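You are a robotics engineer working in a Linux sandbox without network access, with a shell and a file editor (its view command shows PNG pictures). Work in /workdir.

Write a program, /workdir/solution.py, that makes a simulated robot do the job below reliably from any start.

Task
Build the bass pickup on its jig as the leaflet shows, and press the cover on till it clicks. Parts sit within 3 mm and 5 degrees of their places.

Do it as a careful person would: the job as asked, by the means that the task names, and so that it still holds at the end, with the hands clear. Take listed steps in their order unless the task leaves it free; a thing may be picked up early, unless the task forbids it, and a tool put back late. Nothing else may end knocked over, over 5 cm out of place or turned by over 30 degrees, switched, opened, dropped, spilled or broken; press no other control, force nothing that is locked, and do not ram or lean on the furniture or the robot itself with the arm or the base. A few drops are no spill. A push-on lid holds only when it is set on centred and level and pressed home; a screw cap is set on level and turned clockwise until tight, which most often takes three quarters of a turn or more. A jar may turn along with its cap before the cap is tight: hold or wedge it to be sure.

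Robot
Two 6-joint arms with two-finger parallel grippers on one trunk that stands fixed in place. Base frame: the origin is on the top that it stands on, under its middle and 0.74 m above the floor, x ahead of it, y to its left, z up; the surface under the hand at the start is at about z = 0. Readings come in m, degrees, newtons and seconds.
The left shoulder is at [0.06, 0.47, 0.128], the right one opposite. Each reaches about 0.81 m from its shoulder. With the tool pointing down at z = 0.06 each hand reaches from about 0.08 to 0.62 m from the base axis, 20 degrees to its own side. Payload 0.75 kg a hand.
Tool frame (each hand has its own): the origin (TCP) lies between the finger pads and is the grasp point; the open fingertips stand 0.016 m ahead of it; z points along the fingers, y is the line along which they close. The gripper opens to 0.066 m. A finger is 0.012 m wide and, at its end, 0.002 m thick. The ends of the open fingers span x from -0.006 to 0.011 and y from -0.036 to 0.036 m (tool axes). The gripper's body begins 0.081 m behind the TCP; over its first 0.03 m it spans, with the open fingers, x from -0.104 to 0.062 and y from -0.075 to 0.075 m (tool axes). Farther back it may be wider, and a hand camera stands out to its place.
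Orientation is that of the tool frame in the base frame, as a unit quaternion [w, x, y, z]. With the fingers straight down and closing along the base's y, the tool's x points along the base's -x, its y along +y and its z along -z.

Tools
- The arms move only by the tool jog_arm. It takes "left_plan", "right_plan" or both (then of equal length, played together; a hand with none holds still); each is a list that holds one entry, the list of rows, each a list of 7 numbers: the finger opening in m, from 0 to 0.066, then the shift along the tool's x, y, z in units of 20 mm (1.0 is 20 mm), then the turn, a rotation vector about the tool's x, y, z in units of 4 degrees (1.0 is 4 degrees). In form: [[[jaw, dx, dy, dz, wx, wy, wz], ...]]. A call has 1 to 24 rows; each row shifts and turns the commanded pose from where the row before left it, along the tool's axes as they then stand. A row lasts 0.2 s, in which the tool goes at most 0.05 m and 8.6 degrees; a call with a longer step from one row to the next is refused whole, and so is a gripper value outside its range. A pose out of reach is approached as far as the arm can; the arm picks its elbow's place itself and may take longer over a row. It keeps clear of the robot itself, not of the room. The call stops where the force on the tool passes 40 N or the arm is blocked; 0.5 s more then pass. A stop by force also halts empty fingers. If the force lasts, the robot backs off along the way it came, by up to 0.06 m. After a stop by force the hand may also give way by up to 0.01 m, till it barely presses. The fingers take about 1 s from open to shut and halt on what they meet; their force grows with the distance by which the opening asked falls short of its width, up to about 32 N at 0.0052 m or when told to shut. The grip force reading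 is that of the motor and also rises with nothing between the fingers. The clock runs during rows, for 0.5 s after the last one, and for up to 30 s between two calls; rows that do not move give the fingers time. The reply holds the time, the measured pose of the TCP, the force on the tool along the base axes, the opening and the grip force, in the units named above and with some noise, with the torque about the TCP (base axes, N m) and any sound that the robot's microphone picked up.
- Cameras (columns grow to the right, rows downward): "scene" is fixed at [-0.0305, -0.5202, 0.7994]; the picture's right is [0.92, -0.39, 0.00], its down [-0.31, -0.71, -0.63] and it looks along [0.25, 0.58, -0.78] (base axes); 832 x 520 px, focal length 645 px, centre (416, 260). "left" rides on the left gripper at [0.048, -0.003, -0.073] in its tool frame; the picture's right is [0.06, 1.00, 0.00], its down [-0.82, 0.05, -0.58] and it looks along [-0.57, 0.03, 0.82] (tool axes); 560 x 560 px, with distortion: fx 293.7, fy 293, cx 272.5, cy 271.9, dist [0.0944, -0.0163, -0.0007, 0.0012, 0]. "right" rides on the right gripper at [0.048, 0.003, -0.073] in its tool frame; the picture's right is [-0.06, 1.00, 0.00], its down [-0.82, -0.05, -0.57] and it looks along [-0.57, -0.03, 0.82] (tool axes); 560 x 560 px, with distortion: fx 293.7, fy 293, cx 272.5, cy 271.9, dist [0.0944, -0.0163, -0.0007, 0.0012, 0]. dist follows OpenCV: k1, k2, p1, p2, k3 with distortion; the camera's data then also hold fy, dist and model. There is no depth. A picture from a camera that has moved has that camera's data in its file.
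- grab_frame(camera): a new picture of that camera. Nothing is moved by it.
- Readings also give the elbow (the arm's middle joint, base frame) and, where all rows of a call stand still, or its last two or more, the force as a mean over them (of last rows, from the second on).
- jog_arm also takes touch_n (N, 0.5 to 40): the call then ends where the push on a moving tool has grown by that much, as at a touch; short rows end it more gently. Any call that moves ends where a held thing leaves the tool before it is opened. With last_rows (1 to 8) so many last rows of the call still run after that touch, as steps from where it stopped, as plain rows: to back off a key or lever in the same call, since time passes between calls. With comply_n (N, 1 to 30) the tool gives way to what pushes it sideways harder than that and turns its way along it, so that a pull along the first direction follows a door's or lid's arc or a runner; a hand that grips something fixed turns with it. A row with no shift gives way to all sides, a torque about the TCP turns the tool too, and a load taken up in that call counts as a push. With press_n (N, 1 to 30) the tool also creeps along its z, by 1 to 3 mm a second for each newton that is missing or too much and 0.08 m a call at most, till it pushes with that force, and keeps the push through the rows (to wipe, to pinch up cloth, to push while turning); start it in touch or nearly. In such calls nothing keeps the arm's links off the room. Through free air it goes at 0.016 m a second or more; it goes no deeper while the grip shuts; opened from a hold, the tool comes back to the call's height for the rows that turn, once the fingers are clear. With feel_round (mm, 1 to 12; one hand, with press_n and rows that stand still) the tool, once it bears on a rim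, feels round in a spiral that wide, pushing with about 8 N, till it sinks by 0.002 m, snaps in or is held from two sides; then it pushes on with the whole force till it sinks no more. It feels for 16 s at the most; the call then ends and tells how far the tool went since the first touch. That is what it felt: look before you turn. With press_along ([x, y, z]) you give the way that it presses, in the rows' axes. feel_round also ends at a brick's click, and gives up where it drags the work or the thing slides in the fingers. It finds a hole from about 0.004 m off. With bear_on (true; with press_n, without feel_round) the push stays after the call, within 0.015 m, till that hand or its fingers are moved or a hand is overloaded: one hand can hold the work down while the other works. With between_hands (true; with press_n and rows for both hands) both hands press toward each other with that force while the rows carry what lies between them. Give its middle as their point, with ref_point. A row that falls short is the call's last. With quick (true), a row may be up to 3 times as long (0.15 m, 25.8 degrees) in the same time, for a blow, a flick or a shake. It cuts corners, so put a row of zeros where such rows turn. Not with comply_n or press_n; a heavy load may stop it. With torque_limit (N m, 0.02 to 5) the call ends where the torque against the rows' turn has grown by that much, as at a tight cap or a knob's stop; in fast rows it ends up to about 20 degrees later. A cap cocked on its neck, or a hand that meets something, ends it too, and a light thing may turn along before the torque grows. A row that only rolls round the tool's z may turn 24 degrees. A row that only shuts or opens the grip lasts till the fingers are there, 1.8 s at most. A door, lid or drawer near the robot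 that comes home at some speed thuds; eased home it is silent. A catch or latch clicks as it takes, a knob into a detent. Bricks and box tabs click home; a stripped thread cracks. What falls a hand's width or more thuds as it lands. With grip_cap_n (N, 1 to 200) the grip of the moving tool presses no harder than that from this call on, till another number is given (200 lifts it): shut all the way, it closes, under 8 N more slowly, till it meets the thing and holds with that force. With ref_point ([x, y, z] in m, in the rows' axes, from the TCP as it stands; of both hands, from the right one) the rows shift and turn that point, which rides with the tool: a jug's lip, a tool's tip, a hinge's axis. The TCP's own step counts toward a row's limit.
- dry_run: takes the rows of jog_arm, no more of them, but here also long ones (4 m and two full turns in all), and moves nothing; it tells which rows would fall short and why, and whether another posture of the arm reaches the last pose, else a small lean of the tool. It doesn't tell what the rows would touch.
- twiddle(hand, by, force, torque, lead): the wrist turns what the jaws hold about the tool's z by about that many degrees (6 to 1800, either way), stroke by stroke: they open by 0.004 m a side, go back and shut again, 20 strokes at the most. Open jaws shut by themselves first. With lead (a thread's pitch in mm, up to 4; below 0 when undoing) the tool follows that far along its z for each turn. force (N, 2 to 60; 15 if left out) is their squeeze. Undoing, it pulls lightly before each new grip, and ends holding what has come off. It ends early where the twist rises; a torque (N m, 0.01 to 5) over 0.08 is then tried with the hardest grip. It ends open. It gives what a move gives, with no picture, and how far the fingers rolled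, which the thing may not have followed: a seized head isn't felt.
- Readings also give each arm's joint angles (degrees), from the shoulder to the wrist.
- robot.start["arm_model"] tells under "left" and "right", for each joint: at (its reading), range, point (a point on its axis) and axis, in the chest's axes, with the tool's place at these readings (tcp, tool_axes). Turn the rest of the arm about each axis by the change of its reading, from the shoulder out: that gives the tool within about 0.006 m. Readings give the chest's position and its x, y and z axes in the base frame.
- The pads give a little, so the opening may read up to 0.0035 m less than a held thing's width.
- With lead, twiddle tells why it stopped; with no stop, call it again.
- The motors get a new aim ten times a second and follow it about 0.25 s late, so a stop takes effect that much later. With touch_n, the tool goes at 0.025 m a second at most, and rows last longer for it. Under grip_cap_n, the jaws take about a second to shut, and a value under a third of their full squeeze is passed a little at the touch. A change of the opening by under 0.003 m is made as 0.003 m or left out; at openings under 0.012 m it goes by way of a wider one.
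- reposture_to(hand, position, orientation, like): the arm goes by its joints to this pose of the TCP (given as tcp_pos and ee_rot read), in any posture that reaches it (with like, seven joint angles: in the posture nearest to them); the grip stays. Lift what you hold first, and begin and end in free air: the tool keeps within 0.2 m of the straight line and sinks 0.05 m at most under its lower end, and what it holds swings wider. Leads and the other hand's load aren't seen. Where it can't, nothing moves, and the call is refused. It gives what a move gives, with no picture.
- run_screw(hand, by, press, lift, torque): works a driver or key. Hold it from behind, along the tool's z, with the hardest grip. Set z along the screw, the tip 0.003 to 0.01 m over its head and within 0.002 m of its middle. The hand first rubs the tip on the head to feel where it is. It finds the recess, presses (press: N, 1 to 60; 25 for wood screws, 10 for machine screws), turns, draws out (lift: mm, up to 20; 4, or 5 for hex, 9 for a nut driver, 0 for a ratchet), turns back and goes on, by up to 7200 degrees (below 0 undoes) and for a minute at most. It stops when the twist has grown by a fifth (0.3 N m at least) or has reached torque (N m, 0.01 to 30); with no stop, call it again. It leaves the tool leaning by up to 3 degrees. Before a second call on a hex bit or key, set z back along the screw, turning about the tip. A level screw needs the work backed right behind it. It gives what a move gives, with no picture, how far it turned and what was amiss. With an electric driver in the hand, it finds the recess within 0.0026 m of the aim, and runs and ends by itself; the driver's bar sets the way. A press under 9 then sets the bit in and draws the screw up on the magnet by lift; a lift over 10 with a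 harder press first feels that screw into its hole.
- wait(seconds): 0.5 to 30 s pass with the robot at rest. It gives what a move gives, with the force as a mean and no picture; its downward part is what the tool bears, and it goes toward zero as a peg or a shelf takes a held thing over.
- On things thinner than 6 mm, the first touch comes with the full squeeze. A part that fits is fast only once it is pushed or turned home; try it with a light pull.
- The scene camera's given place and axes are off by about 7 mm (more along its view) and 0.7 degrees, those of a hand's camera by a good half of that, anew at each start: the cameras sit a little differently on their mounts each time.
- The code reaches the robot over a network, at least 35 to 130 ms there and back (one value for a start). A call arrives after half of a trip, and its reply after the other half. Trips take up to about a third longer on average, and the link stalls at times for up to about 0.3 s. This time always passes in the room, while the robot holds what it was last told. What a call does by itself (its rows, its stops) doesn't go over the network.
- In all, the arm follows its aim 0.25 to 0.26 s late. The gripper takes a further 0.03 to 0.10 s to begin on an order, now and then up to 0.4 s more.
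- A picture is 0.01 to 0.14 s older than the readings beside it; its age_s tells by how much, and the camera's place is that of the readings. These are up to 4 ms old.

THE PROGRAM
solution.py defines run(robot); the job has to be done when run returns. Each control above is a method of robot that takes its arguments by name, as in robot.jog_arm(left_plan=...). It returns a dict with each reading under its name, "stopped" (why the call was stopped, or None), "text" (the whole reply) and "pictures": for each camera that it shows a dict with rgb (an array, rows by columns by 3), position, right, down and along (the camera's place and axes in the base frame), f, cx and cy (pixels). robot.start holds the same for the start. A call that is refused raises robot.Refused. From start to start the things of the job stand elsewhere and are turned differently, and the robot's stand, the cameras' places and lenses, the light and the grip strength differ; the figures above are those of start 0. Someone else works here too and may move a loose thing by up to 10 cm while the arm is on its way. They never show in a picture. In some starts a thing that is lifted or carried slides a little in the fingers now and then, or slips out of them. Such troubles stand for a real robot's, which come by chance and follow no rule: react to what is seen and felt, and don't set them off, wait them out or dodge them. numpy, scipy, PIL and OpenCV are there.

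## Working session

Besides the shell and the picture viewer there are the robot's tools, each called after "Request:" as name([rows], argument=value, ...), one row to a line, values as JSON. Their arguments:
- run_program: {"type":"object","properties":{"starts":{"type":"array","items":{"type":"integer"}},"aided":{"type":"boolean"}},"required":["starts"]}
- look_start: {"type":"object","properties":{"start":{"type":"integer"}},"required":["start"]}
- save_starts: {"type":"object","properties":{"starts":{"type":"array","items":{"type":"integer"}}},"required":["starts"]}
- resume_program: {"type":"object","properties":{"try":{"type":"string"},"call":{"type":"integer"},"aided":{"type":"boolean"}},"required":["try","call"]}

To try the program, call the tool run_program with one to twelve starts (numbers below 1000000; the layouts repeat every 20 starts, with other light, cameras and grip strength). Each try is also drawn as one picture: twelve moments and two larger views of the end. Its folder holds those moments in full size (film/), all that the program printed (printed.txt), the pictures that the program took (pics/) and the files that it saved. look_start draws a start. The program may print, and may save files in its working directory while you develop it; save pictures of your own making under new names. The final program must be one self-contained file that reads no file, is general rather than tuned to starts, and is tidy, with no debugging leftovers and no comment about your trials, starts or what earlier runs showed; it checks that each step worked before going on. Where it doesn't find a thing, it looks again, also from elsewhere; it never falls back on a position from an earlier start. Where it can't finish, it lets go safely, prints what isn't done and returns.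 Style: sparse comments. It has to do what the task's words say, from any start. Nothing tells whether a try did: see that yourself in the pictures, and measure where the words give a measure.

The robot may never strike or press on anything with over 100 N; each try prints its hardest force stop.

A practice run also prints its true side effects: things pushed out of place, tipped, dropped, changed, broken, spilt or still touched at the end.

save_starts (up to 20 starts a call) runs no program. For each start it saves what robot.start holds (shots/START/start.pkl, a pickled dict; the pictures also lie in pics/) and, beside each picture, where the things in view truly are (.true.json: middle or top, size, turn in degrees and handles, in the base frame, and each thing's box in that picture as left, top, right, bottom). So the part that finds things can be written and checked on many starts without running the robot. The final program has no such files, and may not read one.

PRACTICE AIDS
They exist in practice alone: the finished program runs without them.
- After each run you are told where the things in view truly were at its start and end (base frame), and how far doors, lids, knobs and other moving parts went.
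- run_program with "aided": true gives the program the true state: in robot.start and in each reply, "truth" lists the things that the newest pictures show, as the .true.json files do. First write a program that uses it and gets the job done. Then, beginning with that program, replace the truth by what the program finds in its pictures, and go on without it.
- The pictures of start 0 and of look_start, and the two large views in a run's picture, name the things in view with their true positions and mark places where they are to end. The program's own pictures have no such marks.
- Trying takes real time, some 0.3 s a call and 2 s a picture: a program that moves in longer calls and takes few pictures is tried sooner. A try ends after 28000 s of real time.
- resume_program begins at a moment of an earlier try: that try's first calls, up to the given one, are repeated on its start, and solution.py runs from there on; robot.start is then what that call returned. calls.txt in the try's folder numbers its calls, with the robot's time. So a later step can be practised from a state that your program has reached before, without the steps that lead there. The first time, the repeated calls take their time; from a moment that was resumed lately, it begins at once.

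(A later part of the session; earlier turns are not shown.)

Request:
run_program(starts=[217,218,219,220,223,224,225,226,227,229,230,233])

```text
start 217: the program ran to its end; ended at 541 s after 366 calls; force stops 0; side effects: none; picture: runs/046_start217/film.png
truly, at the start (base frame, m): pickup baseplate middle [0.156, 0.16, 0.027], turned -90.0 degrees; bar magnet middle [0.231, 0.16, 0.023], turned -90.0 degrees; pickup coil middle [0.308, -0.088, 0.019], turned 16.0 degrees; pickup coil middle [0.336, -0.013, 0.019], turned -146.0 degrees; pole piece middle [0.075, -0.221, 0.01], turned -135.0 degrees; pole piece middle [0.13, -0.228, 0.023], turned -57.0 degrees; pole piece middle [0.064, -0.249, 0.01], turned 170.0 degrees; pole piece middle [0.108, -0.341, 0.01], turned 63.0 degrees; pole piece middle [0.093, -0.173, 0.01], turned 175.0 degrees; pole piece middle [0.127, -0.109, 0.023], turned 81.0 degrees; pole piece middle [0.135, -0.151, 0.023], turned -60.0 degrees; pole piece middle [0.127, -0.284, 0.023], turned 24.0 degrees; pickup cover middle [0.291, -0.233, 0.023], turned 16.0 degrees; pickup jig middle [0.201, -0.045, 0.026], turned -90.0 degrees; pickup work board middle [0.226, -0.045, 0.011], turned -90.0 degrees; bass pickup leaflet middle [0.486, -0.045, 0.133], turned -90.0 degrees
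truly, at the end (base frame, m): pickup baseplate middle [0.201, -0.044, 0.037], turned -90.0 degrees; bar magnet middle [0.201, -0.044, 0.035], turned -90.0 degrees; pickup coil middle [0.213, -0.044, 0.044], turned 90.0 degrees; pickup coil middle [0.19, -0.044, 0.044], turned -90.0 degrees; pole piece middle [0.19, -0.054, 0.043], turned 174.0 degrees; pole piece middle [0.213, -0.054, 0.043], turned -34.0 degrees; pole piece middle [0.189, -0.035, 0.043], turned 85.0 degrees; pole piece middle [0.19, -0.015, 0.043], turned 53.0 degrees; pole piece middle [0.189, -0.073, 0.043], turned 128.0 degrees; pole piece middle [0.213, -0.016, 0.043], turned 33.0 degrees; pole piece middle [0.213, -0.073, 0.043], turned -90.0 degrees; pole piece middle [0.213, -0.035, 0.043], turned 66.0 degrees; pickup cover middle [0.201, -0.044, 0.042], turned 90.0 degrees; flannel middle [0.315, 0.383, 0.02], its own corners [[0.31, 0.486, 0.001], [0.249, 0.376, 0.002], [0.32, 0.259, 0.014], [0.385, 0.48, 0.001]], 30% lying open; sanding block middle [0.576, -0.495, 0.015], turned -15.0 degrees; art brush middle [0.579, -0.66, 0.125], turned 5.0 degrees
The pickup is built and its cover has clicked on.

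start 218: the program ran to its end; ended at 634 s after 436 calls; force stops 0; side effects: none; picture: runs/046_start218/film.png
truly, at the start (base frame, m): pickup baseplate middle [0.206, 0.21, 0.027], turned -90.0 degrees; bar magnet middle [0.281, 0.21, 0.023], turned -90.0 degrees; pickup coil middle [0.389, 0.208, 0.019], turned -45.0 degrees; pickup coil middle [0.36, -0.068, 0.019], turned 37.0 degrees; pole piece middle [0.134, -0.158, 0.01], turned 91.0 degrees; pole piece middle [0.167, -0.129, 0.023], turned 145.0 degrees; pole piece middle [0.128, -0.189, 0.01], turned 165.0 degrees; pole piece middle [0.151, -0.231, 0.005], turned 90.0 degrees; pole piece middle [0.274, -0.153, 0.023], turned 65.0 degrees; pole piece middle [0.225, -0.095, 0.023], turned -5.0 degrees; pole piece middle [0.124, -0.135, 0.01], turned 17.0 degrees; pole piece middle [0.325, -0.262, 0.023], turned -58.0 degrees; pickup cover middle [0.331, -0.175, 0.023], turned -90.0 degrees; pickup jig middle [0.251, 0.005, 0.026], turned -90.0 degrees; pickup work board middle [0.276, 0.005, 0.011], turned -90.0 degrees; bass pickup leaflet middle [0.536, 0.005, 0.133], turned -90.0 degrees
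truly, at the end (base frame, m): pickup baseplate middle [0.251, 0.006, 0.037], turned -90.0 degrees; bar magnet middle [0.251, 0.007, 0.035], turned -90.0 degrees; pickup coil middle [0.24, 0.006, 0.044], turned -90.0 degrees; pickup coil middle [0.263, 0.006, 0.044], turned 90.0 degrees; pole piece middle [0.24, -0.023, 0.043], turned 75.0 degrees; pole piece middle [0.263, 0.015, 0.043], turned 162.0 degrees; pole piece middle [0.24, 0.015, 0.043], turned -165.0 degrees; pole piece middle [0.24, 0.034, 0.043], turned -150.0 degrees; pole piece middle [0.263, -0.023, 0.043], turned 102.0 degrees; pole piece middle [0.263, -0.004, 0.043], turned 13.0 degrees; pole piece middle [0.24, -0.004, 0.043], turned -10.0 degrees; pole piece middle [0.263, 0.034, 0.043], turned -16.0 degrees; pickup cover middle [0.251, 0.006, 0.042], turned -91.0 degrees; art brush middle [0.629, -0.61, 0.125], turned 5.0 degrees; sanding block middle [0.626, -0.445, 0.015], turned -15.0 degrees; art brush middle [0.636, -0.62, 0.126], turned 9.0 degrees
The pickup is built and its cover has clicked on.

start 219: the program ran to its end; ended at 573 s after 422 calls; force stops 0; side effects: none; picture: runs/046_start219/film.png
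truly, at the start (base frame, m): pickup baseplate middle [0.206, 0.21, 0.027], turned -90.0 degrees; bar magnet middle [0.281, 0.21, 0.023], turned -90.0 degrees; pickup coil middle [0.375, 0.239, 0.019], turned -73.0 degrees; pickup coil middle [0.37, -0.039, 0.019], turned 18.0 degrees; pole piece middle [0.218, -0.089, 0.023], turned 18.0 degrees; pole piece middle [0.182, 0.046, 0.023], turned 3.0 degrees; pole piece middle [0.254, -0.098, 0.023], turned -61.0 degrees; pole piece middle [0.29, -0.252, 0.023], turned -110.0 degrees; pole piece middle [0.12, -0.186, 0.01], turned -22.0 degrees; pole piece middle [0.171, 0.124, 0.023], turned 113.0 degrees; pole piece middle [0.106, -0.159, 0.01], turned -46.0 degrees; pole piece middle [0.175, -0.235, 0.023], turned -164.0 degrees; pickup cover middle [0.38, -0.195, 0.023], turned -3.0 degrees; pickup jig middle [0.251, 0.005, 0.026], turned -90.0 degrees; pickup work board middle [0.276, 0.005, 0.011], turned -90.0 degrees; bass pickup leaflet middle [0.536, 0.005, 0.133], turned -90.0 degrees
truly, at the end (base frame, m): pickup baseplate middle [0.252, 0.006, 0.037], turned -90.0 degrees; pickup coil middle [0.24, 0.007, 0.044], turned -90.0 degrees; pickup coil middle [0.263, 0.006, 0.044], turned 90.0 degrees; pole piece middle [0.263, -0.003, 0.043], turned 15.0 degrees; pole piece middle [0.24, 0.016, 0.043], turned 30.0 degrees; pole piece middle [0.263, -0.022, 0.043], turned -46.0 degrees; pole piece middle [0.263, 0.016, 0.043], turned -55.0 degrees; pole piece middle [0.24, -0.022, 0.043], turned -62.0 degrees; pole piece middle [0.24, -0.003, 0.043], turned 121.0 degrees; pole piece middle [0.24, 0.035, 0.043], turned -89.0 degrees; pole piece middle [0.263, 0.035, 0.043], turned -133.0 degrees; pickup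 cover middle [0.252, 0.006, 0.042], turned 90.0 degrees; flannel middle [0.365, 0.433, 0.02], its own corners [[0.36, 0.536, 0.001], [0.299, 0.426, 0.002], [0.37, 0.309, 0.014], [0.435, 0.53, 0.001]], 30% lying open; sanding block middle [0.626, -0.445, 0.015], turned -15.0 degrees; art brush middle [0.621, -0.643, 0.126], turned -72.0 degrees; art brush middle [0.631, -0.637, 0.126], turned -40.0 degrees
The pickup is built and its cover has clicked on.

start 220: the program ran to its end; ended at 531 s after 388 calls; force stops 0; side effects: none; picture: runs/046_start220/film.png
truly, at the start (base frame, m): pickup baseplate middle [0.206, 0.21, 0.027], turned -90.0 degrees; bar magnet middle [0.281, 0.21, 0.023], turned -90.0 degrees; pickup coil middle [0.376, -0.058, 0.019], turned 179.0 degrees; pickup coil middle [0.378, 0.072, 0.019], turned 76.0 degrees; pole piece middle [0.122, -0.152, 0.01], turned -112.0 degrees; pole piece middle [0.163, -0.157, 0.023], turned 127.0 degrees; pole piece middle [0.268, 0.121, 0.023], turned -24.0 degrees; pole piece middle [0.151, -0.263, 0.01], turned 145.0 degrees; pole piece middle [0.141, 0.128, 0.01], turned -85.0 degrees; pole piece middle [0.137, -0.205, 0.01], turned -171.0 degrees; pole piece middle [0.277, -0.137, 0.023], turned 17.0 degrees; pole piece middle [0.144, -0.237, 0.01], turned 33.0 degrees; pickup cover middle [0.345, -0.233, 0.023], turned -2.0 degrees; pickup jig middle [0.251, 0.005, 0.026], turned -90.0 degrees; pickup work board middle [0.276, 0.005, 0.011], turned -90.0 degrees; bass pickup leaflet middle [0.537, 0.02, 0.133], turned -89.0 degrees
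truly, at the end (base frame, m): pickup baseplate middle [0.251, 0.006, 0.037], turned -90.0 degrees; pickup coil middle [0.262, 0.006, 0.044], turned -90.0 degrees; pickup coil middle [0.239, 0.006, 0.044], turned 90.0 degrees; pole piece middle [0.263, 0.015, 0.043], turned 165.0 degrees; pole piece middle [0.263, -0.004, 0.043], turned 134.0 degrees; pole piece middle [0.239, 0.016, 0.043], turned -31.0 degrees; pole piece middle [0.239, -0.004, 0.043], turned -147.0 degrees; pole piece middle [0.239, 0.035, 0.043], turned -110.0 degrees; pole piece middle [0.262, 0.035, 0.043], turned -147.0 degrees; pole piece middle [0.263, -0.023, 0.043], turned 47.0 degrees; pole piece middle [0.239, -0.023, 0.043], turned 80.0 degrees; pickup cover middle [0.251, 0.006, 0.042], turned 90.0 degrees; flannel middle [0.365, 0.433, 0.02], its own corners [[0.36, 0.536, 0.001], [0.299, 0.426, 0.002], [0.37, 0.309, 0.014], [0.435, 0.53, 0.001]], 30% lying open; sanding block middle [0.626, -0.445, 0.015], turned -15.0 degrees
The pickup is built and its cover has clicked on.

start 223: the program ran to its end; ended at 648 s after 468 calls; force stops 0; side effects: none; picture: runs/046_start223/film.png
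truly, at the start (base frame, m): pickup baseplate middle [0.206, 0.21, 0.027], turned -90.0 degrees; bar magnet middle [0.281, 0.21, 0.023], turned -90.0 degrees; pickup coil middle [0.339, 0.136, 0.019], turned 127.0 degrees; pickup coil middle [0.376, 0.011, 0.019], turned -63.0 degrees; pole piece middle [0.182, 0.076, 0.023], turned 37.0 degrees; pole piece middle [0.257, -0.091, 0.023], turned 144.0 degrees; pole piece middle [0.115, -0.105, 0.01], turned -15.0 degrees; pole piece middle [0.224, -0.285, 0.005], turned 180.0 degrees; pole piece middle [0.198, -0.092, 0.023], turned -149.0 degrees; pole piece middle [0.15, -0.139, 0.005], turned -91.0 degrees; pole piece middle [0.164, -0.183, 0.023], turned 23.0 degrees; pole piece middle [0.275, -0.281, 0.01], turned 14.0 degrees; pickup cover middle [0.328, -0.228, 0.023], turned 179.0 degrees; bass pickup leaflet middle [0.529, -0.056, 0.133], turned -89.0 degrees; pickup jig middle [0.251, 0.005, 0.026], turned -90.0 degrees; pickup work board middle [0.276, 0.005, 0.011], turned -90.0 degrees
truly, at the end (base frame, m): pickup baseplate middle [0.252, 0.006, 0.037], turned -90.0 degrees; bar magnet middle [0.251, 0.006, 0.035], turned -90.0 degrees; pickup coil middle [0.24, 0.006, 0.044], turned 90.0 degrees; pickup coil middle [0.263, 0.006, 0.044], turned -90.0 degrees; pole piece middle [0.263, -0.023, 0.043], turned 42.0 degrees; pole piece middle [0.263, -0.003, 0.043], turned 140.0 degrees; pole piece middle [0.24, -0.004, 0.043], turned -89.0 degrees; pole piece middle [0.24, 0.015, 0.043], turned -116.0 degrees; pole piece middle [0.263, 0.016, 0.043], turned -133.0 degrees; pole piece middle [0.24, 0.034, 0.043], turned 147.0 degrees; pole piece middle [0.263, 0.035, 0.043], turned 51.0 degrees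; pole piece middle [0.24, -0.023, 0.043], turned 74.0 degrees; pickup cover middle [0.252, 0.006, 0.042], turned -90.0 degrees; flannel middle [0.365, 0.433, 0.02], its own corners [[0.36, 0.536, 0.001], [0.299, 0.426, 0.002], [0.37, 0.309, 0.014], [0.435, 0.53, 0.001]], 30% lying open; art brush middle [0.629, -0.61, 0.125], turned 5.0 degrees; sanding block middle [0.626, -0.445, 0.015], turned -15.0 degrees
The pickup is built and its cover has clicked on.

start 224: the program ran to its end; ended at 718 s after 479 calls; force stops 0; side effects: none; picture: runs/046_start224/film.png
truly, at the start (base frame, m): pickup baseplate middle [0.206, 0.21, 0.027], turned -90.0 degrees; bar magnet middle [0.281, 0.21, 0.023], turned -90.0 degrees; pickup coil middle [0.483, 0.268, 0.006], turned -146.0 degrees; pickup coil middle [0.413, 0.092, 0.011], turned 92.0 degrees; pole piece middle [0.125, -0.151, 0.01], turned 175.0 degrees; pole piece middle [0.177, -0.116, 0.023], turned 61.0 degrees; pole piece middle [0.121, -0.128, 0.01], turned 92.0 degrees; pole piece middle [0.284, -0.177, 0.023], turned 64.0 degrees; pole piece middle [0.179, -0.051, 0.023], turned 59.0 degrees; pole piece middle [0.228, 0.126, 0.023], turned 45.0 degrees; pole piece middle [0.248, -0.202, 0.023], turned -90.0 degrees; pole piece middle [0.155, -0.244, 0.01], turned -114.0 degrees; pickup cover middle [0.34, -0.248, 0.023], turned -34.0 degrees; pickup jig middle [0.251, 0.005, 0.026], turned -90.0 degrees; pickup work board middle [0.276, 0.005, 0.011], turned -90.0 degrees; bass pickup leaflet middle [0.529, -0.003, 0.133], turned -91.0 degrees
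truly, at the end (base frame, m): pickup baseplate middle [0.252, 0.006, 0.037], turned -90.0 degrees; bar magnet middle [0.251, 0.005, 0.035], turned -90.0 degrees; pickup coil middle [0.263, 0.006, 0.044], turned 90.0 degrees; pickup coil middle [0.24, 0.006, 0.044], turned 90.0 degrees; pole piece middle [0.263, 0.015, 0.043], turned 90.0 degrees; pole piece middle [0.263, -0.004, 0.043], turned 43.0 degrees; pole piece middle [0.263, -0.023, 0.043], turned 46.0 degrees; pole piece middle [0.263, 0.034, 0.043], turned -45.0 degrees; pickup cover middle [0.252, 0.006, 0.042], turned 89.0 degrees; flannel middle [0.365, 0.433, 0.02], its own corners [[0.36, 0.536, 0.001], [0.299, 0.426, 0.002], [0.37, 0.309, 0.014], [0.435, 0.53, 0.001]], 30% lying open; sanding block middle [0.626, -0.445, 0.015], turned -15.0 degrees; art brush middle [0.621, -0.643, 0.126], turned -72.0 degrees; tall glass middle [0.614, -0.624, 0.075], turned -90.0 degrees
The pickup is built and its cover has clicked on.

start 225: the program ran to its end; ended at 623 s after 456 calls; force stops 0; side effects: none; picture: runs/046_start225/film.png
truly, at the start (base frame, m): pickup baseplate middle [0.156, 0.16, 0.027], turned -90.0 degrees; bar magnet middle [0.231, 0.16, 0.023], turned -90.0 degrees; pickup coil middle [0.304, 0.17, 0.019], turned -90.0 degrees; pickup coil middle [0.317, 0.059, 0.019], turned -91.0 degrees; pole piece middle [0.178, -0.142, 0.023], turned -156.0 degrees; pole piece middle [0.124, -0.224, 0.023], turned -34.0 degrees; pole piece middle [0.1, -0.25, 0.01], turned -55.0 degrees; pole piece middle [0.154, -0.288, 0.023], turned -90.0 degrees; pole piece middle [0.127, 0.004, 0.023], turned -30.0 degrees; pole piece middle [0.098, -0.205, 0.01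], turned 58.0 degrees; pole piece middle [0.17, 0.053, 0.023], turned 35.0 degrees; pole piece middle [0.276, -0.331, 0.01], turned -14.0 degrees; pickup cover middle [0.169, -0.344, 0.018], turned -13.0 degrees; flannel middle [0.315, 0.383, 0.02], its own corners [[0.31, 0.486, 0.001], [0.249, 0.376, 0.002], [0.32, 0.259, 0.014], [0.385, 0.48, 0.001]], 30% lying open; glue bottle middle [0.586, 0.685, 0.088], turned -70.0 degrees; bass pickup leaflet middle [0.456, -0.06, 0.133], turned -90.0 degrees
truly, at the end (base frame, m): pickup baseplate middle [0.201, -0.044, 0.037], turned -90.0 degrees; pickup coil middle [0.213, -0.044, 0.044], turned -90.0 degrees; pickup coil middle [0.19, -0.044, 0.044], turned -90.0 degrees; pole piece middle [0.213, -0.054, 0.043], turned -144.0 degrees; pole piece middle [0.213, -0.035, 0.043], turned -56.0 degrees; pole piece middle [0.19, -0.035, 0.043], turned -153.0 degrees; pole piece middle [0.213, -0.016, 0.043], turned -59.0 degrees; pole piece middle [0.19, -0.015, 0.043], turned 32.0 degrees; pole piece middle [0.19, -0.053, 0.043], turned -48.0 degrees; pole piece middle [0.213, -0.073, 0.043], turned 53.0 degrees; pole piece middle [0.19, -0.073, 0.043], turned 61.0 degrees; pickup cover middle [0.201, -0.044, 0.042], turned 90.0 degrees; flannel middle [0.315, 0.383, 0.02], its own corners [[0.31, 0.486, 0.001], [0.249, 0.376, 0.002], [0.32, 0.259, 0.014], [0.385, 0.48, 0.001]], 30% lying open; sanding block middle [0.576, -0.495, 0.015], turned -15.0 degrees; art brush middle [0.579, -0.66, 0.125], turned 5.0 degrees; art brush middle [0.586, -0.67, 0.126], turned 9.0 degrees
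The pickup is built and its cover has clicked on.

start 226: the program ran to its end; ended at 659 s after 462 calls; force stops 0; side effects: none; picture: runs/046_start226/film.png
truly, at the start (base frame, m): pickup baseplate middle [0.206, 0.11, 0.027], turned -90.0 degrees; bar magnet middle [0.281, 0.11, 0.023], turned -90.0 degrees; pickup coil middle [0.354, 0.12, 0.019], turned -90.0 degrees; pickup coil middle [0.378, 0.011, 0.019], turned -108.0 degrees; pole piece middle [0.241, -0.199, 0.023], turned -28.0 degrees; pole piece middle [0.117, -0.272, 0.01], turned 94.0 degrees; pole piece middle [0.196, -0.207, 0.023], turned 66.0 degrees; pole piece middle [0.14, -0.378, 0.01], turned -82.0 degrees; pole piece middle [0.143, -0.249, 0.01], turned -54.0 degrees; pole piece middle [0.174, -0.249, 0.023], turned 134.0 degrees; pole piece middle [0.152, -0.29, 0.01], turned 148.0 degrees; pole piece middle [0.402, -0.346, 0.005], turned -88.0 degrees; pickup cover middle [0.351, -0.272, 0.023], turned 38.0 degrees; flannel middle [0.365, 0.333, 0.02], its own corners [[0.36, 0.436, 0.001], [0.299, 0.326, 0.002], [0.37, 0.209, 0.014], [0.435, 0.43, 0.001]], 30% lying open; glue bottle middle [0.636, 0.635, 0.088], turned -70.0 degrees; bass pickup leaflet middle [0.531, -0.126, 0.133], turned -85.0 degrees
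truly, at the end (base frame, m): pickup baseplate middle [0.252, -0.094, 0.037], turned -90.0 degrees; bar magnet middle [0.251, -0.093, 0.035], turned -90.0 degrees; pickup coil middle [0.263, -0.094, 0.044], turned -90.0 degrees; pickup coil middle [0.24, -0.094, 0.044], turned -90.0 degrees; pole piece middle [0.263, -0.122, 0.043], turned -23.0 degrees; pole piece middle [0.263, -0.104, 0.043], turned 73.0 degrees; pole piece middle [0.24, -0.085, 0.043], turned -109.0 degrees; pole piece middle [0.263, -0.084, 0.043], turned 147.0 degrees; pole piece middle [0.24, -0.122, 0.043], turned -156.0 degrees; pole piece middle [0.24, -0.065, 0.043], turned 134.0 degrees; pickup cover middle [0.252, -0.094, 0.042], turned 89.0 degrees; flannel middle [0.365, 0.333, 0.02], its own corners [[0.36, 0.436, 0.001], [0.299, 0.326, 0.002], [0.37, 0.209, 0.014], [0.435, 0.43, 0.001]], 30% lying open; bass pickup leaflet middle [0.531, -0.126, 0.133], turned -85.0 degrees; pickup work board middle [0.276, -0.095, 0.011], turned -90.0 degrees; pickup jig middle [0.251, -0.094, 0.026], turned -90.0 degrees; sanding block middle [0.626, -0.545, 0.015], turned -15.0 degrees
The pickup is built and its cover has clicked on.

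start 227: the program ran to its end; ended at 668 s after 475 calls; force stops 0; side effects: none; picture: runs/046_start227/film.png
truly, at the start (base frame, m): pickup baseplate middle [0.206, 0.21, 0.027], turned -90.0 degrees; bar magnet middle [0.281, 0.21, 0.023], turned -90.0 degrees; pickup coil middle [0.387, 0.261, 0.019], turned 40.0 degrees; pickup coil middle [0.367, -0.148, 0.019], turned 117.0 degrees; pole piece middle [0.175, -0.111, 0.023], turned 95.0 degrees; pole piece middle [0.165, -0.136, 0.023], turned -13.0 degrees; pole piece middle [0.259, 0.106, 0.023], turned -97.0 degrees; pole piece middle [0.401, -0.213, 0.005], turned -89.0 degrees; pole piece middle [0.28, -0.173, 0.023], turned -65.0 degrees; pole piece middle [0.107, -0.163, 0.01], turned 68.0 degrees; pole piece middle [0.139, -0.191, 0.01], turned 159.0 degrees; pole piece middle [0.164, -0.266, 0.023], turned 22.0 degrees; pickup cover middle [0.314, -0.295, 0.019], turned 127.0 degrees; pickup jig middle [0.251, 0.005, 0.026], turned -90.0 degrees; pickup work board middle [0.276, 0.005, 0.011], turned -90.0 degrees; bass pickup leaflet middle [0.525, -0.007, 0.133], turned -91.0 degrees
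truly, at the end (base frame, m): pickup baseplate middle [0.251, 0.006, 0.037], turned -90.0 degrees; pickup coil middle [0.24, 0.006, 0.044], turned -90.0 degrees; pickup coil middle [0.263, 0.006, 0.044], turned 90.0 degrees; pole piece middle [0.263, -0.004, 0.043], turned 105.0 degrees; pole piece middle [0.263, 0.015, 0.043], turned 5.0 degrees; pole piece middle [0.24, -0.004, 0.043], turned -121.0 degrees; pole piece middle [0.24, 0.034, 0.043], turned 91.0 degrees; pole piece middle [0.263, -0.023, 0.043], turned -38.0 degrees; pole piece middle [0.24, 0.015, 0.043], turned 29.0 degrees; pole piece middle [0.263, 0.034, 0.043], turned -176.0 degrees; pole piece middle [0.24, -0.023, 0.043], turned 65.0 degrees; pickup cover middle [0.251, 0.006, 0.042], turned -91.0 degrees; flannel middle [0.365, 0.433, 0.02], its own corners [[0.36, 0.536, 0.001], [0.299, 0.426, 0.002], [0.37, 0.309, 0.014], [0.435, 0.53, 0.001]], 30% lying open; sanding block middle [0.626, -0.445, 0.015], turned -15.0 degrees; tall glass middle [0.614, -0.624, 0.075], turned -90.0 degrees
The pickup is built and its cover has clicked on.

start 229: the program ran to its end; ended at 622 s after 443 calls; force stops 0; side effects: none; picture: runs/046_start229/film.png
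truly, at the start (base frame, m): pickup baseplate middle [0.106, 0.16, 0.027], turned -90.0 degrees; bar magnet middle [0.181, 0.16, 0.023], turned -90.0 degrees; pickup coil middle [0.211, 0.071, 0.019], turned 170.0 degrees; pickup coil middle [0.282, -0.048, 0.019], turned 108.0 degrees; pole piece middle [0.005, -0.195, 0.01], turned -76.0 degrees; pole piece middle [0.119, -0.151, 0.023], turned -56.0 degrees; pole piece middle [0.183, -0.255, 0.023], turned 97.0 degrees; pole piece middle [0.015, -0.237, 0.01], turned 41.0 degrees; pole piece middle [0.045, -0.244, 0.01], turned -93.0 degrees; pole piece middle [0.142, -0.324, 0.023], turned 2.0 degrees; pickup cover middle [0.232, -0.339, 0.02], turned 54.0 degrees; flannel middle [0.265, 0.383, 0.02], its own corners [[0.26, 0.486, 0.001], [0.199, 0.376, 0.002], [0.27, 0.259, 0.014], [0.335, 0.48, 0.001]], 30% lying open; glue bottle middle [0.536, 0.685, 0.088], turned -70.0 degrees; sanding block middle [0.526, -0.495, 0.015], turned -15.0 degrees; art brush middle [0.529, -0.66, 0.125], turned 5.0 degrees; art brush middle [0.536, -0.67, 0.126], turned 9.0 degrees
truly, at the end (base frame, m): pickup baseplate middle [0.151, -0.044, 0.037], turned -90.0 degrees; pickup coil middle [0.14, -0.044, 0.044], turned 90.0 degrees; pole piece middle [0.162, -0.073, 0.043], turned -91.0 degrees; pole piece middle [0.163, -0.054, 0.043], turned 151.0 degrees; pole piece middle [0.162, -0.016, 0.043], turned 144.0 degrees; pole piece middle [0.14, -0.073, 0.043], turned -162.0 degrees; pole piece middle [0.163, -0.035, 0.043], turned 20.0 degrees; pickup cover middle [0.151, -0.044, 0.042], turned 90.0 degrees; flannel middle [0.265, 0.383, 0.02], its own corners [[0.26, 0.486, 0.001], [0.199, 0.376, 0.002], [0.27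, 0.259, 0.014], [0.335, 0.48, 0.001]], 30% lying open; sanding block middle [0.526, -0.495, 0.015], turned -15.0 degrees; art brush middle [0.529, -0.66, 0.125], turned 5.0 degrees; art brush middle [0.536, -0.67, 0.126], turned 9.0 degrees; art brush middle [0.521, -0.693, 0.126], turned -72.0 degrees; art brush middle [0.531, -0.687, 0.126], turned -40.0 degrees; tall glass middle [0.515, -0.673, 0.075], turned -90.0 degrees; bass pickup leaflet middle [0.427, -0.056, 0.133], turned -90.0 degrees
The pickup is built and its cover has clicked on.

start 230: the program ran to its end; ended at 790 s after 518 calls; force stops 0; side effects: none; picture: runs/046_start230/film.png
truly, at the start (base frame, m): pickup baseplate middle [0.206, 0.21, 0.027], turned -90.0 degrees; bar magnet middle [0.281, 0.21, 0.023], turned -90.0 degrees; pickup coil middle [0.404, 0.159, 0.006], turned -90.0 degrees; pickup coil middle [0.336, -0.134, 0.019], turned -168.0 degrees; pole piece middle [0.27, -0.202, 0.023], turned -94.0 degrees; pole piece middle [0.269, -0.113, 0.023], turned -67.0 degrees; pole piece middle [0.139, -0.164, 0.01], turned 64.0 degrees; pole piece middle [0.151, -0.216, 0.005], turned 86.0 degrees; pole piece middle [0.149, -0.128, 0.01], turned 142.0 degrees; pole piece middle [0.179, -0.131, 0.023], turned -49.0 degrees; pole piece middle [0.129, -0.201, 0.01], turned -147.0 degrees; pole piece middle [0.147, -0.262, 0.01], turned -76.0 degrees; pickup cover middle [0.27, -0.289, 0.018], turned -6.0 degrees; flannel middle [0.365, 0.433, 0.02], its own corners [[0.36, 0.536, 0.001], [0.299, 0.426, 0.002], [0.37, 0.309, 0.014], [0.435, 0.53, 0.001]], 30% lying open; pickup jig middle [0.251, 0.005, 0.026], turned -90.0 degrees; pickup work board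 middle [0.276, 0.005, 0.011], turned -90.0 degrees
truly, at the end (base frame, m): pickup baseplate middle [0.251, 0.006, 0.037], turned -90.0 degrees; bar magnet middle [0.251, 0.006, 0.035], turned -90.0 degrees; pickup coil middle [0.263, 0.006, 0.044], turned -90.0 degrees; pickup coil middle [0.24, 0.006, 0.044], turned -90.0 degrees; pole piece middle [0.263, -0.004, 0.043], turned -69.0 degrees; pole piece middle [0.263, -0.023, 0.043], turned -76.0 degrees; pole piece middle [0.24, 0.035, 0.043], turned -90.0 degrees; pole piece middle [0.263, 0.015, 0.043], turned -40.0 degrees; pole piece middle [0.24, 0.016, 0.043], turned -17.0 degrees; pickup cover middle [0.251, 0.006, 0.042], turned 89.0 degrees; flannel middle [0.365, 0.433, 0.02], its own corners [[0.36, 0.536, 0.001], [0.299, 0.426, 0.002], [0.37, 0.309, 0.014], [0.435, 0.53, 0.001]], 30% lying open; art brush middle [0.629, -0.61, 0.125], turned 5.0 degrees; sanding block middle [0.626, -0.445, 0.015], turned -15.0 degrees; art brush middle [0.636, -0.62, 0.126], turned 9.0 degrees; art brush middle [0.621, -0.643, 0.126], turned -72.0 degrees; art brush middle [0.631, -0.637, 0.126], turned -40.0 degrees
The pickup is built and its cover has clicked on.

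start 233: the program ran to its end; ended at 824 s after 511 calls; force stops 0; side effects: none; picture: runs/046_start233/film.png
truly, at the start (base frame, m): pickup baseplate middle [0.106, 0.21, 0.027], turned -90.0 degrees; bar magnet middle [0.181, 0.21, 0.023], turned -90.0 degrees; pickup coil middle [0.285, 0.25, 0.019], turned 171.0 degrees; pickup coil middle [0.281, -0.001, 0.019], turned 138.0 degrees; pole piece middle [0.081, -0.058, 0.023], turned 1.0 degrees; pole piece middle [0.073, -0.177, 0.023], turned 2.0 degrees; pole piece middle [0.162, -0.297, 0.01], turned -43.0 degrees; pole piece middle [0.074, -0.113, 0.023], turned -23.0 degrees; pole piece middle [0.141, -0.103, 0.023], turned -35.0 degrees; pole piece middle [0.178, -0.093, 0.023], turned -76.0 degrees; pole piece middle [0.153, -0.26, 0.023], turned 103.0 degrees; pickup cover middle [0.046, -0.291, 0.017], turned -176.0 degrees; bass pickup leaflet middle [0.436, 0.005, 0.133], turned -90.0 degrees; pickup jig middle [0.151, 0.005, 0.026], turned -90.0 degrees; pickup work board middle [0.176, 0.005, 0.011], turned -90.0 degrees; art brush middle [0.531, -0.637, 0.126], turned -40.0 degrees
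truly, at the end (base frame, m): pickup baseplate middle [0.151, 0.006, 0.037], turned -90.0 degrees; bar magnet middle [0.15, 0.007, 0.035], turned -90.0 degrees; pickup coil middle [0.162, 0.006, 0.044], turned 90.0 degrees; pickup coil middle [0.139, 0.006, 0.044], turned 90.0 degrees; pole piece middle [0.139, 0.035, 0.043], turned 44.0 degrees; pole piece middle [0.139, -0.004, 0.043], turned -28.0 degrees; pole piece middle [0.139, 0.016, 0.043], turned -16.0 degrees; pole piece middle [0.162, 0.035, 0.043], turned -96.0 degrees; pole piece middle [0.139, -0.023, 0.043], turned -63.0 degrees; pole piece middle [0.162, -0.004, 0.043], turned -26.0 degrees; pole piece middle [0.162, -0.023, 0.043], turned -30.0 degrees; pole piece middle [0.162, 0.015, 0.043], turned -158.0 degrees; pickup cover middle [0.151, 0.006, 0.042], turned 90.0 degrees; flannel middle [0.265, 0.433, 0.02], its own corners [[0.26, 0.536, 0.001], [0.199, 0.426, 0.002], [0.27, 0.309, 0.014], [0.335, 0.53, 0.001]], 30% lying open; art brush middle [0.529, -0.61, 0.125], turned 5.0 degrees; sanding block middle [0.526, -0.445, 0.015], turned -15.0 degrees
The pickup is built and its cover has clicked on.
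```

```bash
cd /workdir; cp solution.py dev/final_046.py; mkdir -p dev/src046; cp dev/s_*.py dev/src046/; ls runs/046_start224 runs/046_start224/film; ls runs/046_start224/pics | tail -4; ls runs/046_start224/pics | wc -l; head -5 runs/046_start224/calls.txt | cut -c1-250; cat runs/046_start224/printed.txt; for r in runs/046_*; do echo $r $(grep -ci "stop\|left the tool\|thud\|refus" $r/calls.txt); done; python -c "
from PIL import Image
import glob
print(Image.open('runs/046_start224/film.png').size,[Image.open(f).size for f in sorted(glob.glob('runs/046_start224/film/*'))][-3:])"
```

```text
runs/046_start224:
calls.txt
film
film.png
pics
printed.txt
solution.py

runs/046_start224/film:
00_0s.png
01_33s.png
02_75s.png
03_107s.png
04_135s.png
05_170s.png
06_213s.png
07_294s.png
08_369s.png
09_482s.png
10_595s.png
11_718s.png
511_right.json
511_right.png
523_right.json
523_right.png
286
1 1.6 s reposture_to
2 2.4 s reposture_to
3 4.8 s jog_arm
4 10.1 s jog_arm
5 10.2 s grab_frame
The pickup is built and its cover has clicked on.
runs/046_start217 0
runs/046_start218 0
runs/046_start219 0
runs/046_start220 0
runs/046_start223 0
runs/046_start224 0
runs/046_start225 0
runs/046_start226 0
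runs/046_start227 0
runs/046_start229 0
runs/046_start230 0
runs/046_start233 0
(1280, 1000) [(640, 400), (640, 400), (640, 400)]
```

```bash
cd /workdir && cmp solution.py dev/final_046.py && echo same && ls -d */ | head -30 && ls -dt tries/* 2>/dev/null | head -15
```

```text
same
__pycache__/
dev/
pics/
runs/
shots/
start0/
```

```bash
cd /workdir && ls -dt runs/* | head -15; ls runs/$(ls -t runs | head -1)
```

```text
runs/046_start233
runs/046_start230
runs/046_start224
runs/046_start226
runs/046_start223
runs/046_start229
runs/046_start227
runs/046_start225
runs/046_start218
runs/046_start219
runs/046_start217
runs/046_start220
runs/045_start213
runs/045_start209
runs/045_start216
calls.txt
film
film.png
pics
printed.txt
solution.py
```

```bash
cd /workdir && for s in 217 218 219 220 223 224 225 226 227 229 230 233; do echo "== $s: $(ls runs/046_start$s/pics | wc -l) pics; last: $(ls runs/046_start$s/pics | tail -4 | tr '\n' ' ')"; cat runs/046_start$s/printed.txt | tail -5; done; ls runs/046_start233/film
```

```text
== 217: 226 pics; last: 397_right.json 397_right.png 410_right.json 410_right.png 
The pickup is built and its cover has clicked on.
== 218: 264 pics; last: 471_right.json 471_right.png 481_right.json 481_right.png 
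The pickup is built and its cover has clicked on.
== 219: 244 pics; last: 452_right.json 452_right.png 464_right.json 464_right.png 
The pickup is built and its cover has clicked on.
== 220: 224 pics; last: 419_right.json 419_right.png 429_right.json 429_right.png 
The pickup is built and its cover has clicked on.
== 223: 282 pics; last: 503_right.json 503_right.png 513_right.json 513_right.png 
The pickup is built and its cover has clicked on.
== 224: 286 pics; last: 511_right.json 511_right.png 523_right.json 523_right.png 
The pickup is built and its cover has clicked on.
== 225: 266 pics; last: 489_right.json 489_right.png 499_right.json 499_right.png 
The pickup is built and its cover has clicked on.
== 226: 268 pics; last: 494_right.json 494_right.png 507_right.json 507_right.png 
The pickup is built and its cover has clicked on.
== 227: 268 pics; last: 511_right.json 511_right.png 521_right.json 521_right.png 
The pickup is built and its cover has clicked on.
== 229: 260 pics; last: 474_right.json 474_right.png 485_right.json 485_right.png 
The pickup is built and its cover has clicked on.
== 230: 284 pics; last: 555_right.json 555_right.png 565_right.json 565_right.png 
The pickup is built and its cover has clicked on.
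== 233: 320 pics; last: 550_right.json 550_right.png 560_right.json 560_right.png 
The pickup is built and its cover has clicked on.
00_0s.png
01_28s.png
02_78s.png
03_101s.png
04_146s.png
05_184s.png
06_255s.png
07_322s.png
08_463s.png
09_573s.png
10_750s.png
11_824s.png
```

View /workdir/runs/046_start229/film.png

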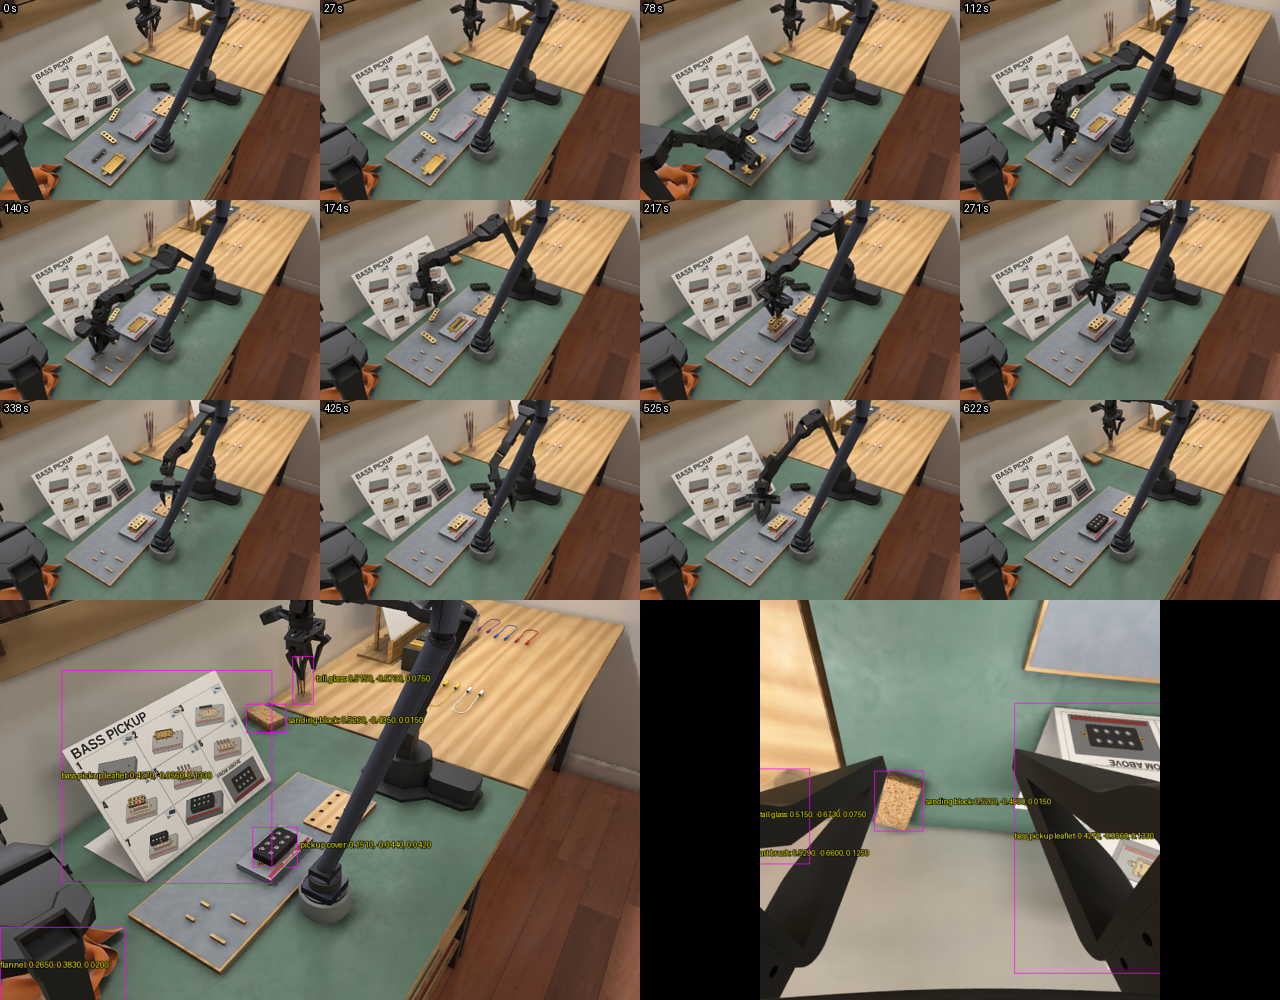

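```bash
cd /workdir && cat > /tmp/mont.py <<'E'
import glob, cv2, numpy as np
S=[217,218,219,220,223,224,225,226,227,229,230,233]
tiles=[]
for s in S:
    p=sorted(glob.glob(f'runs/046_start{s}/pics/*.png'))[-1]
    im=cv2.imread(p)
    t=cv2.resize(im[60:460,80:480],(400,400))
    cv2.putText(t,str(s),(5,22),0,0.7,(0,0,255),2)
    tiles.append(t)
cv2.imwrite('/tmp/ends.png',np.vstack([np.hstack(tiles[i:i+4]) for i in (0,4,8)]))
tiles=[]
for s in S:
    f=sorted(glob.glob(f'runs/046_start{s}/film/*.png'))
    a,b=cv2.imread(f[0]),cv2.imread(f[-1])
    t=np.hstack([cv2.resize(a,(400,250)),cv2.resize(b,(400,250))])
    cv2.putText(t,str(s),(5,240),0,0.7,(0,0,255),2)
    tiles.append(t)
cv2.imwrite('/tmp/ba.png',np.vstack([np.hstack(tiles[i:i+2]) for i in range(0,12,2)]))
E
python3 /tmp/mont.py
```

```text
(no output)
```

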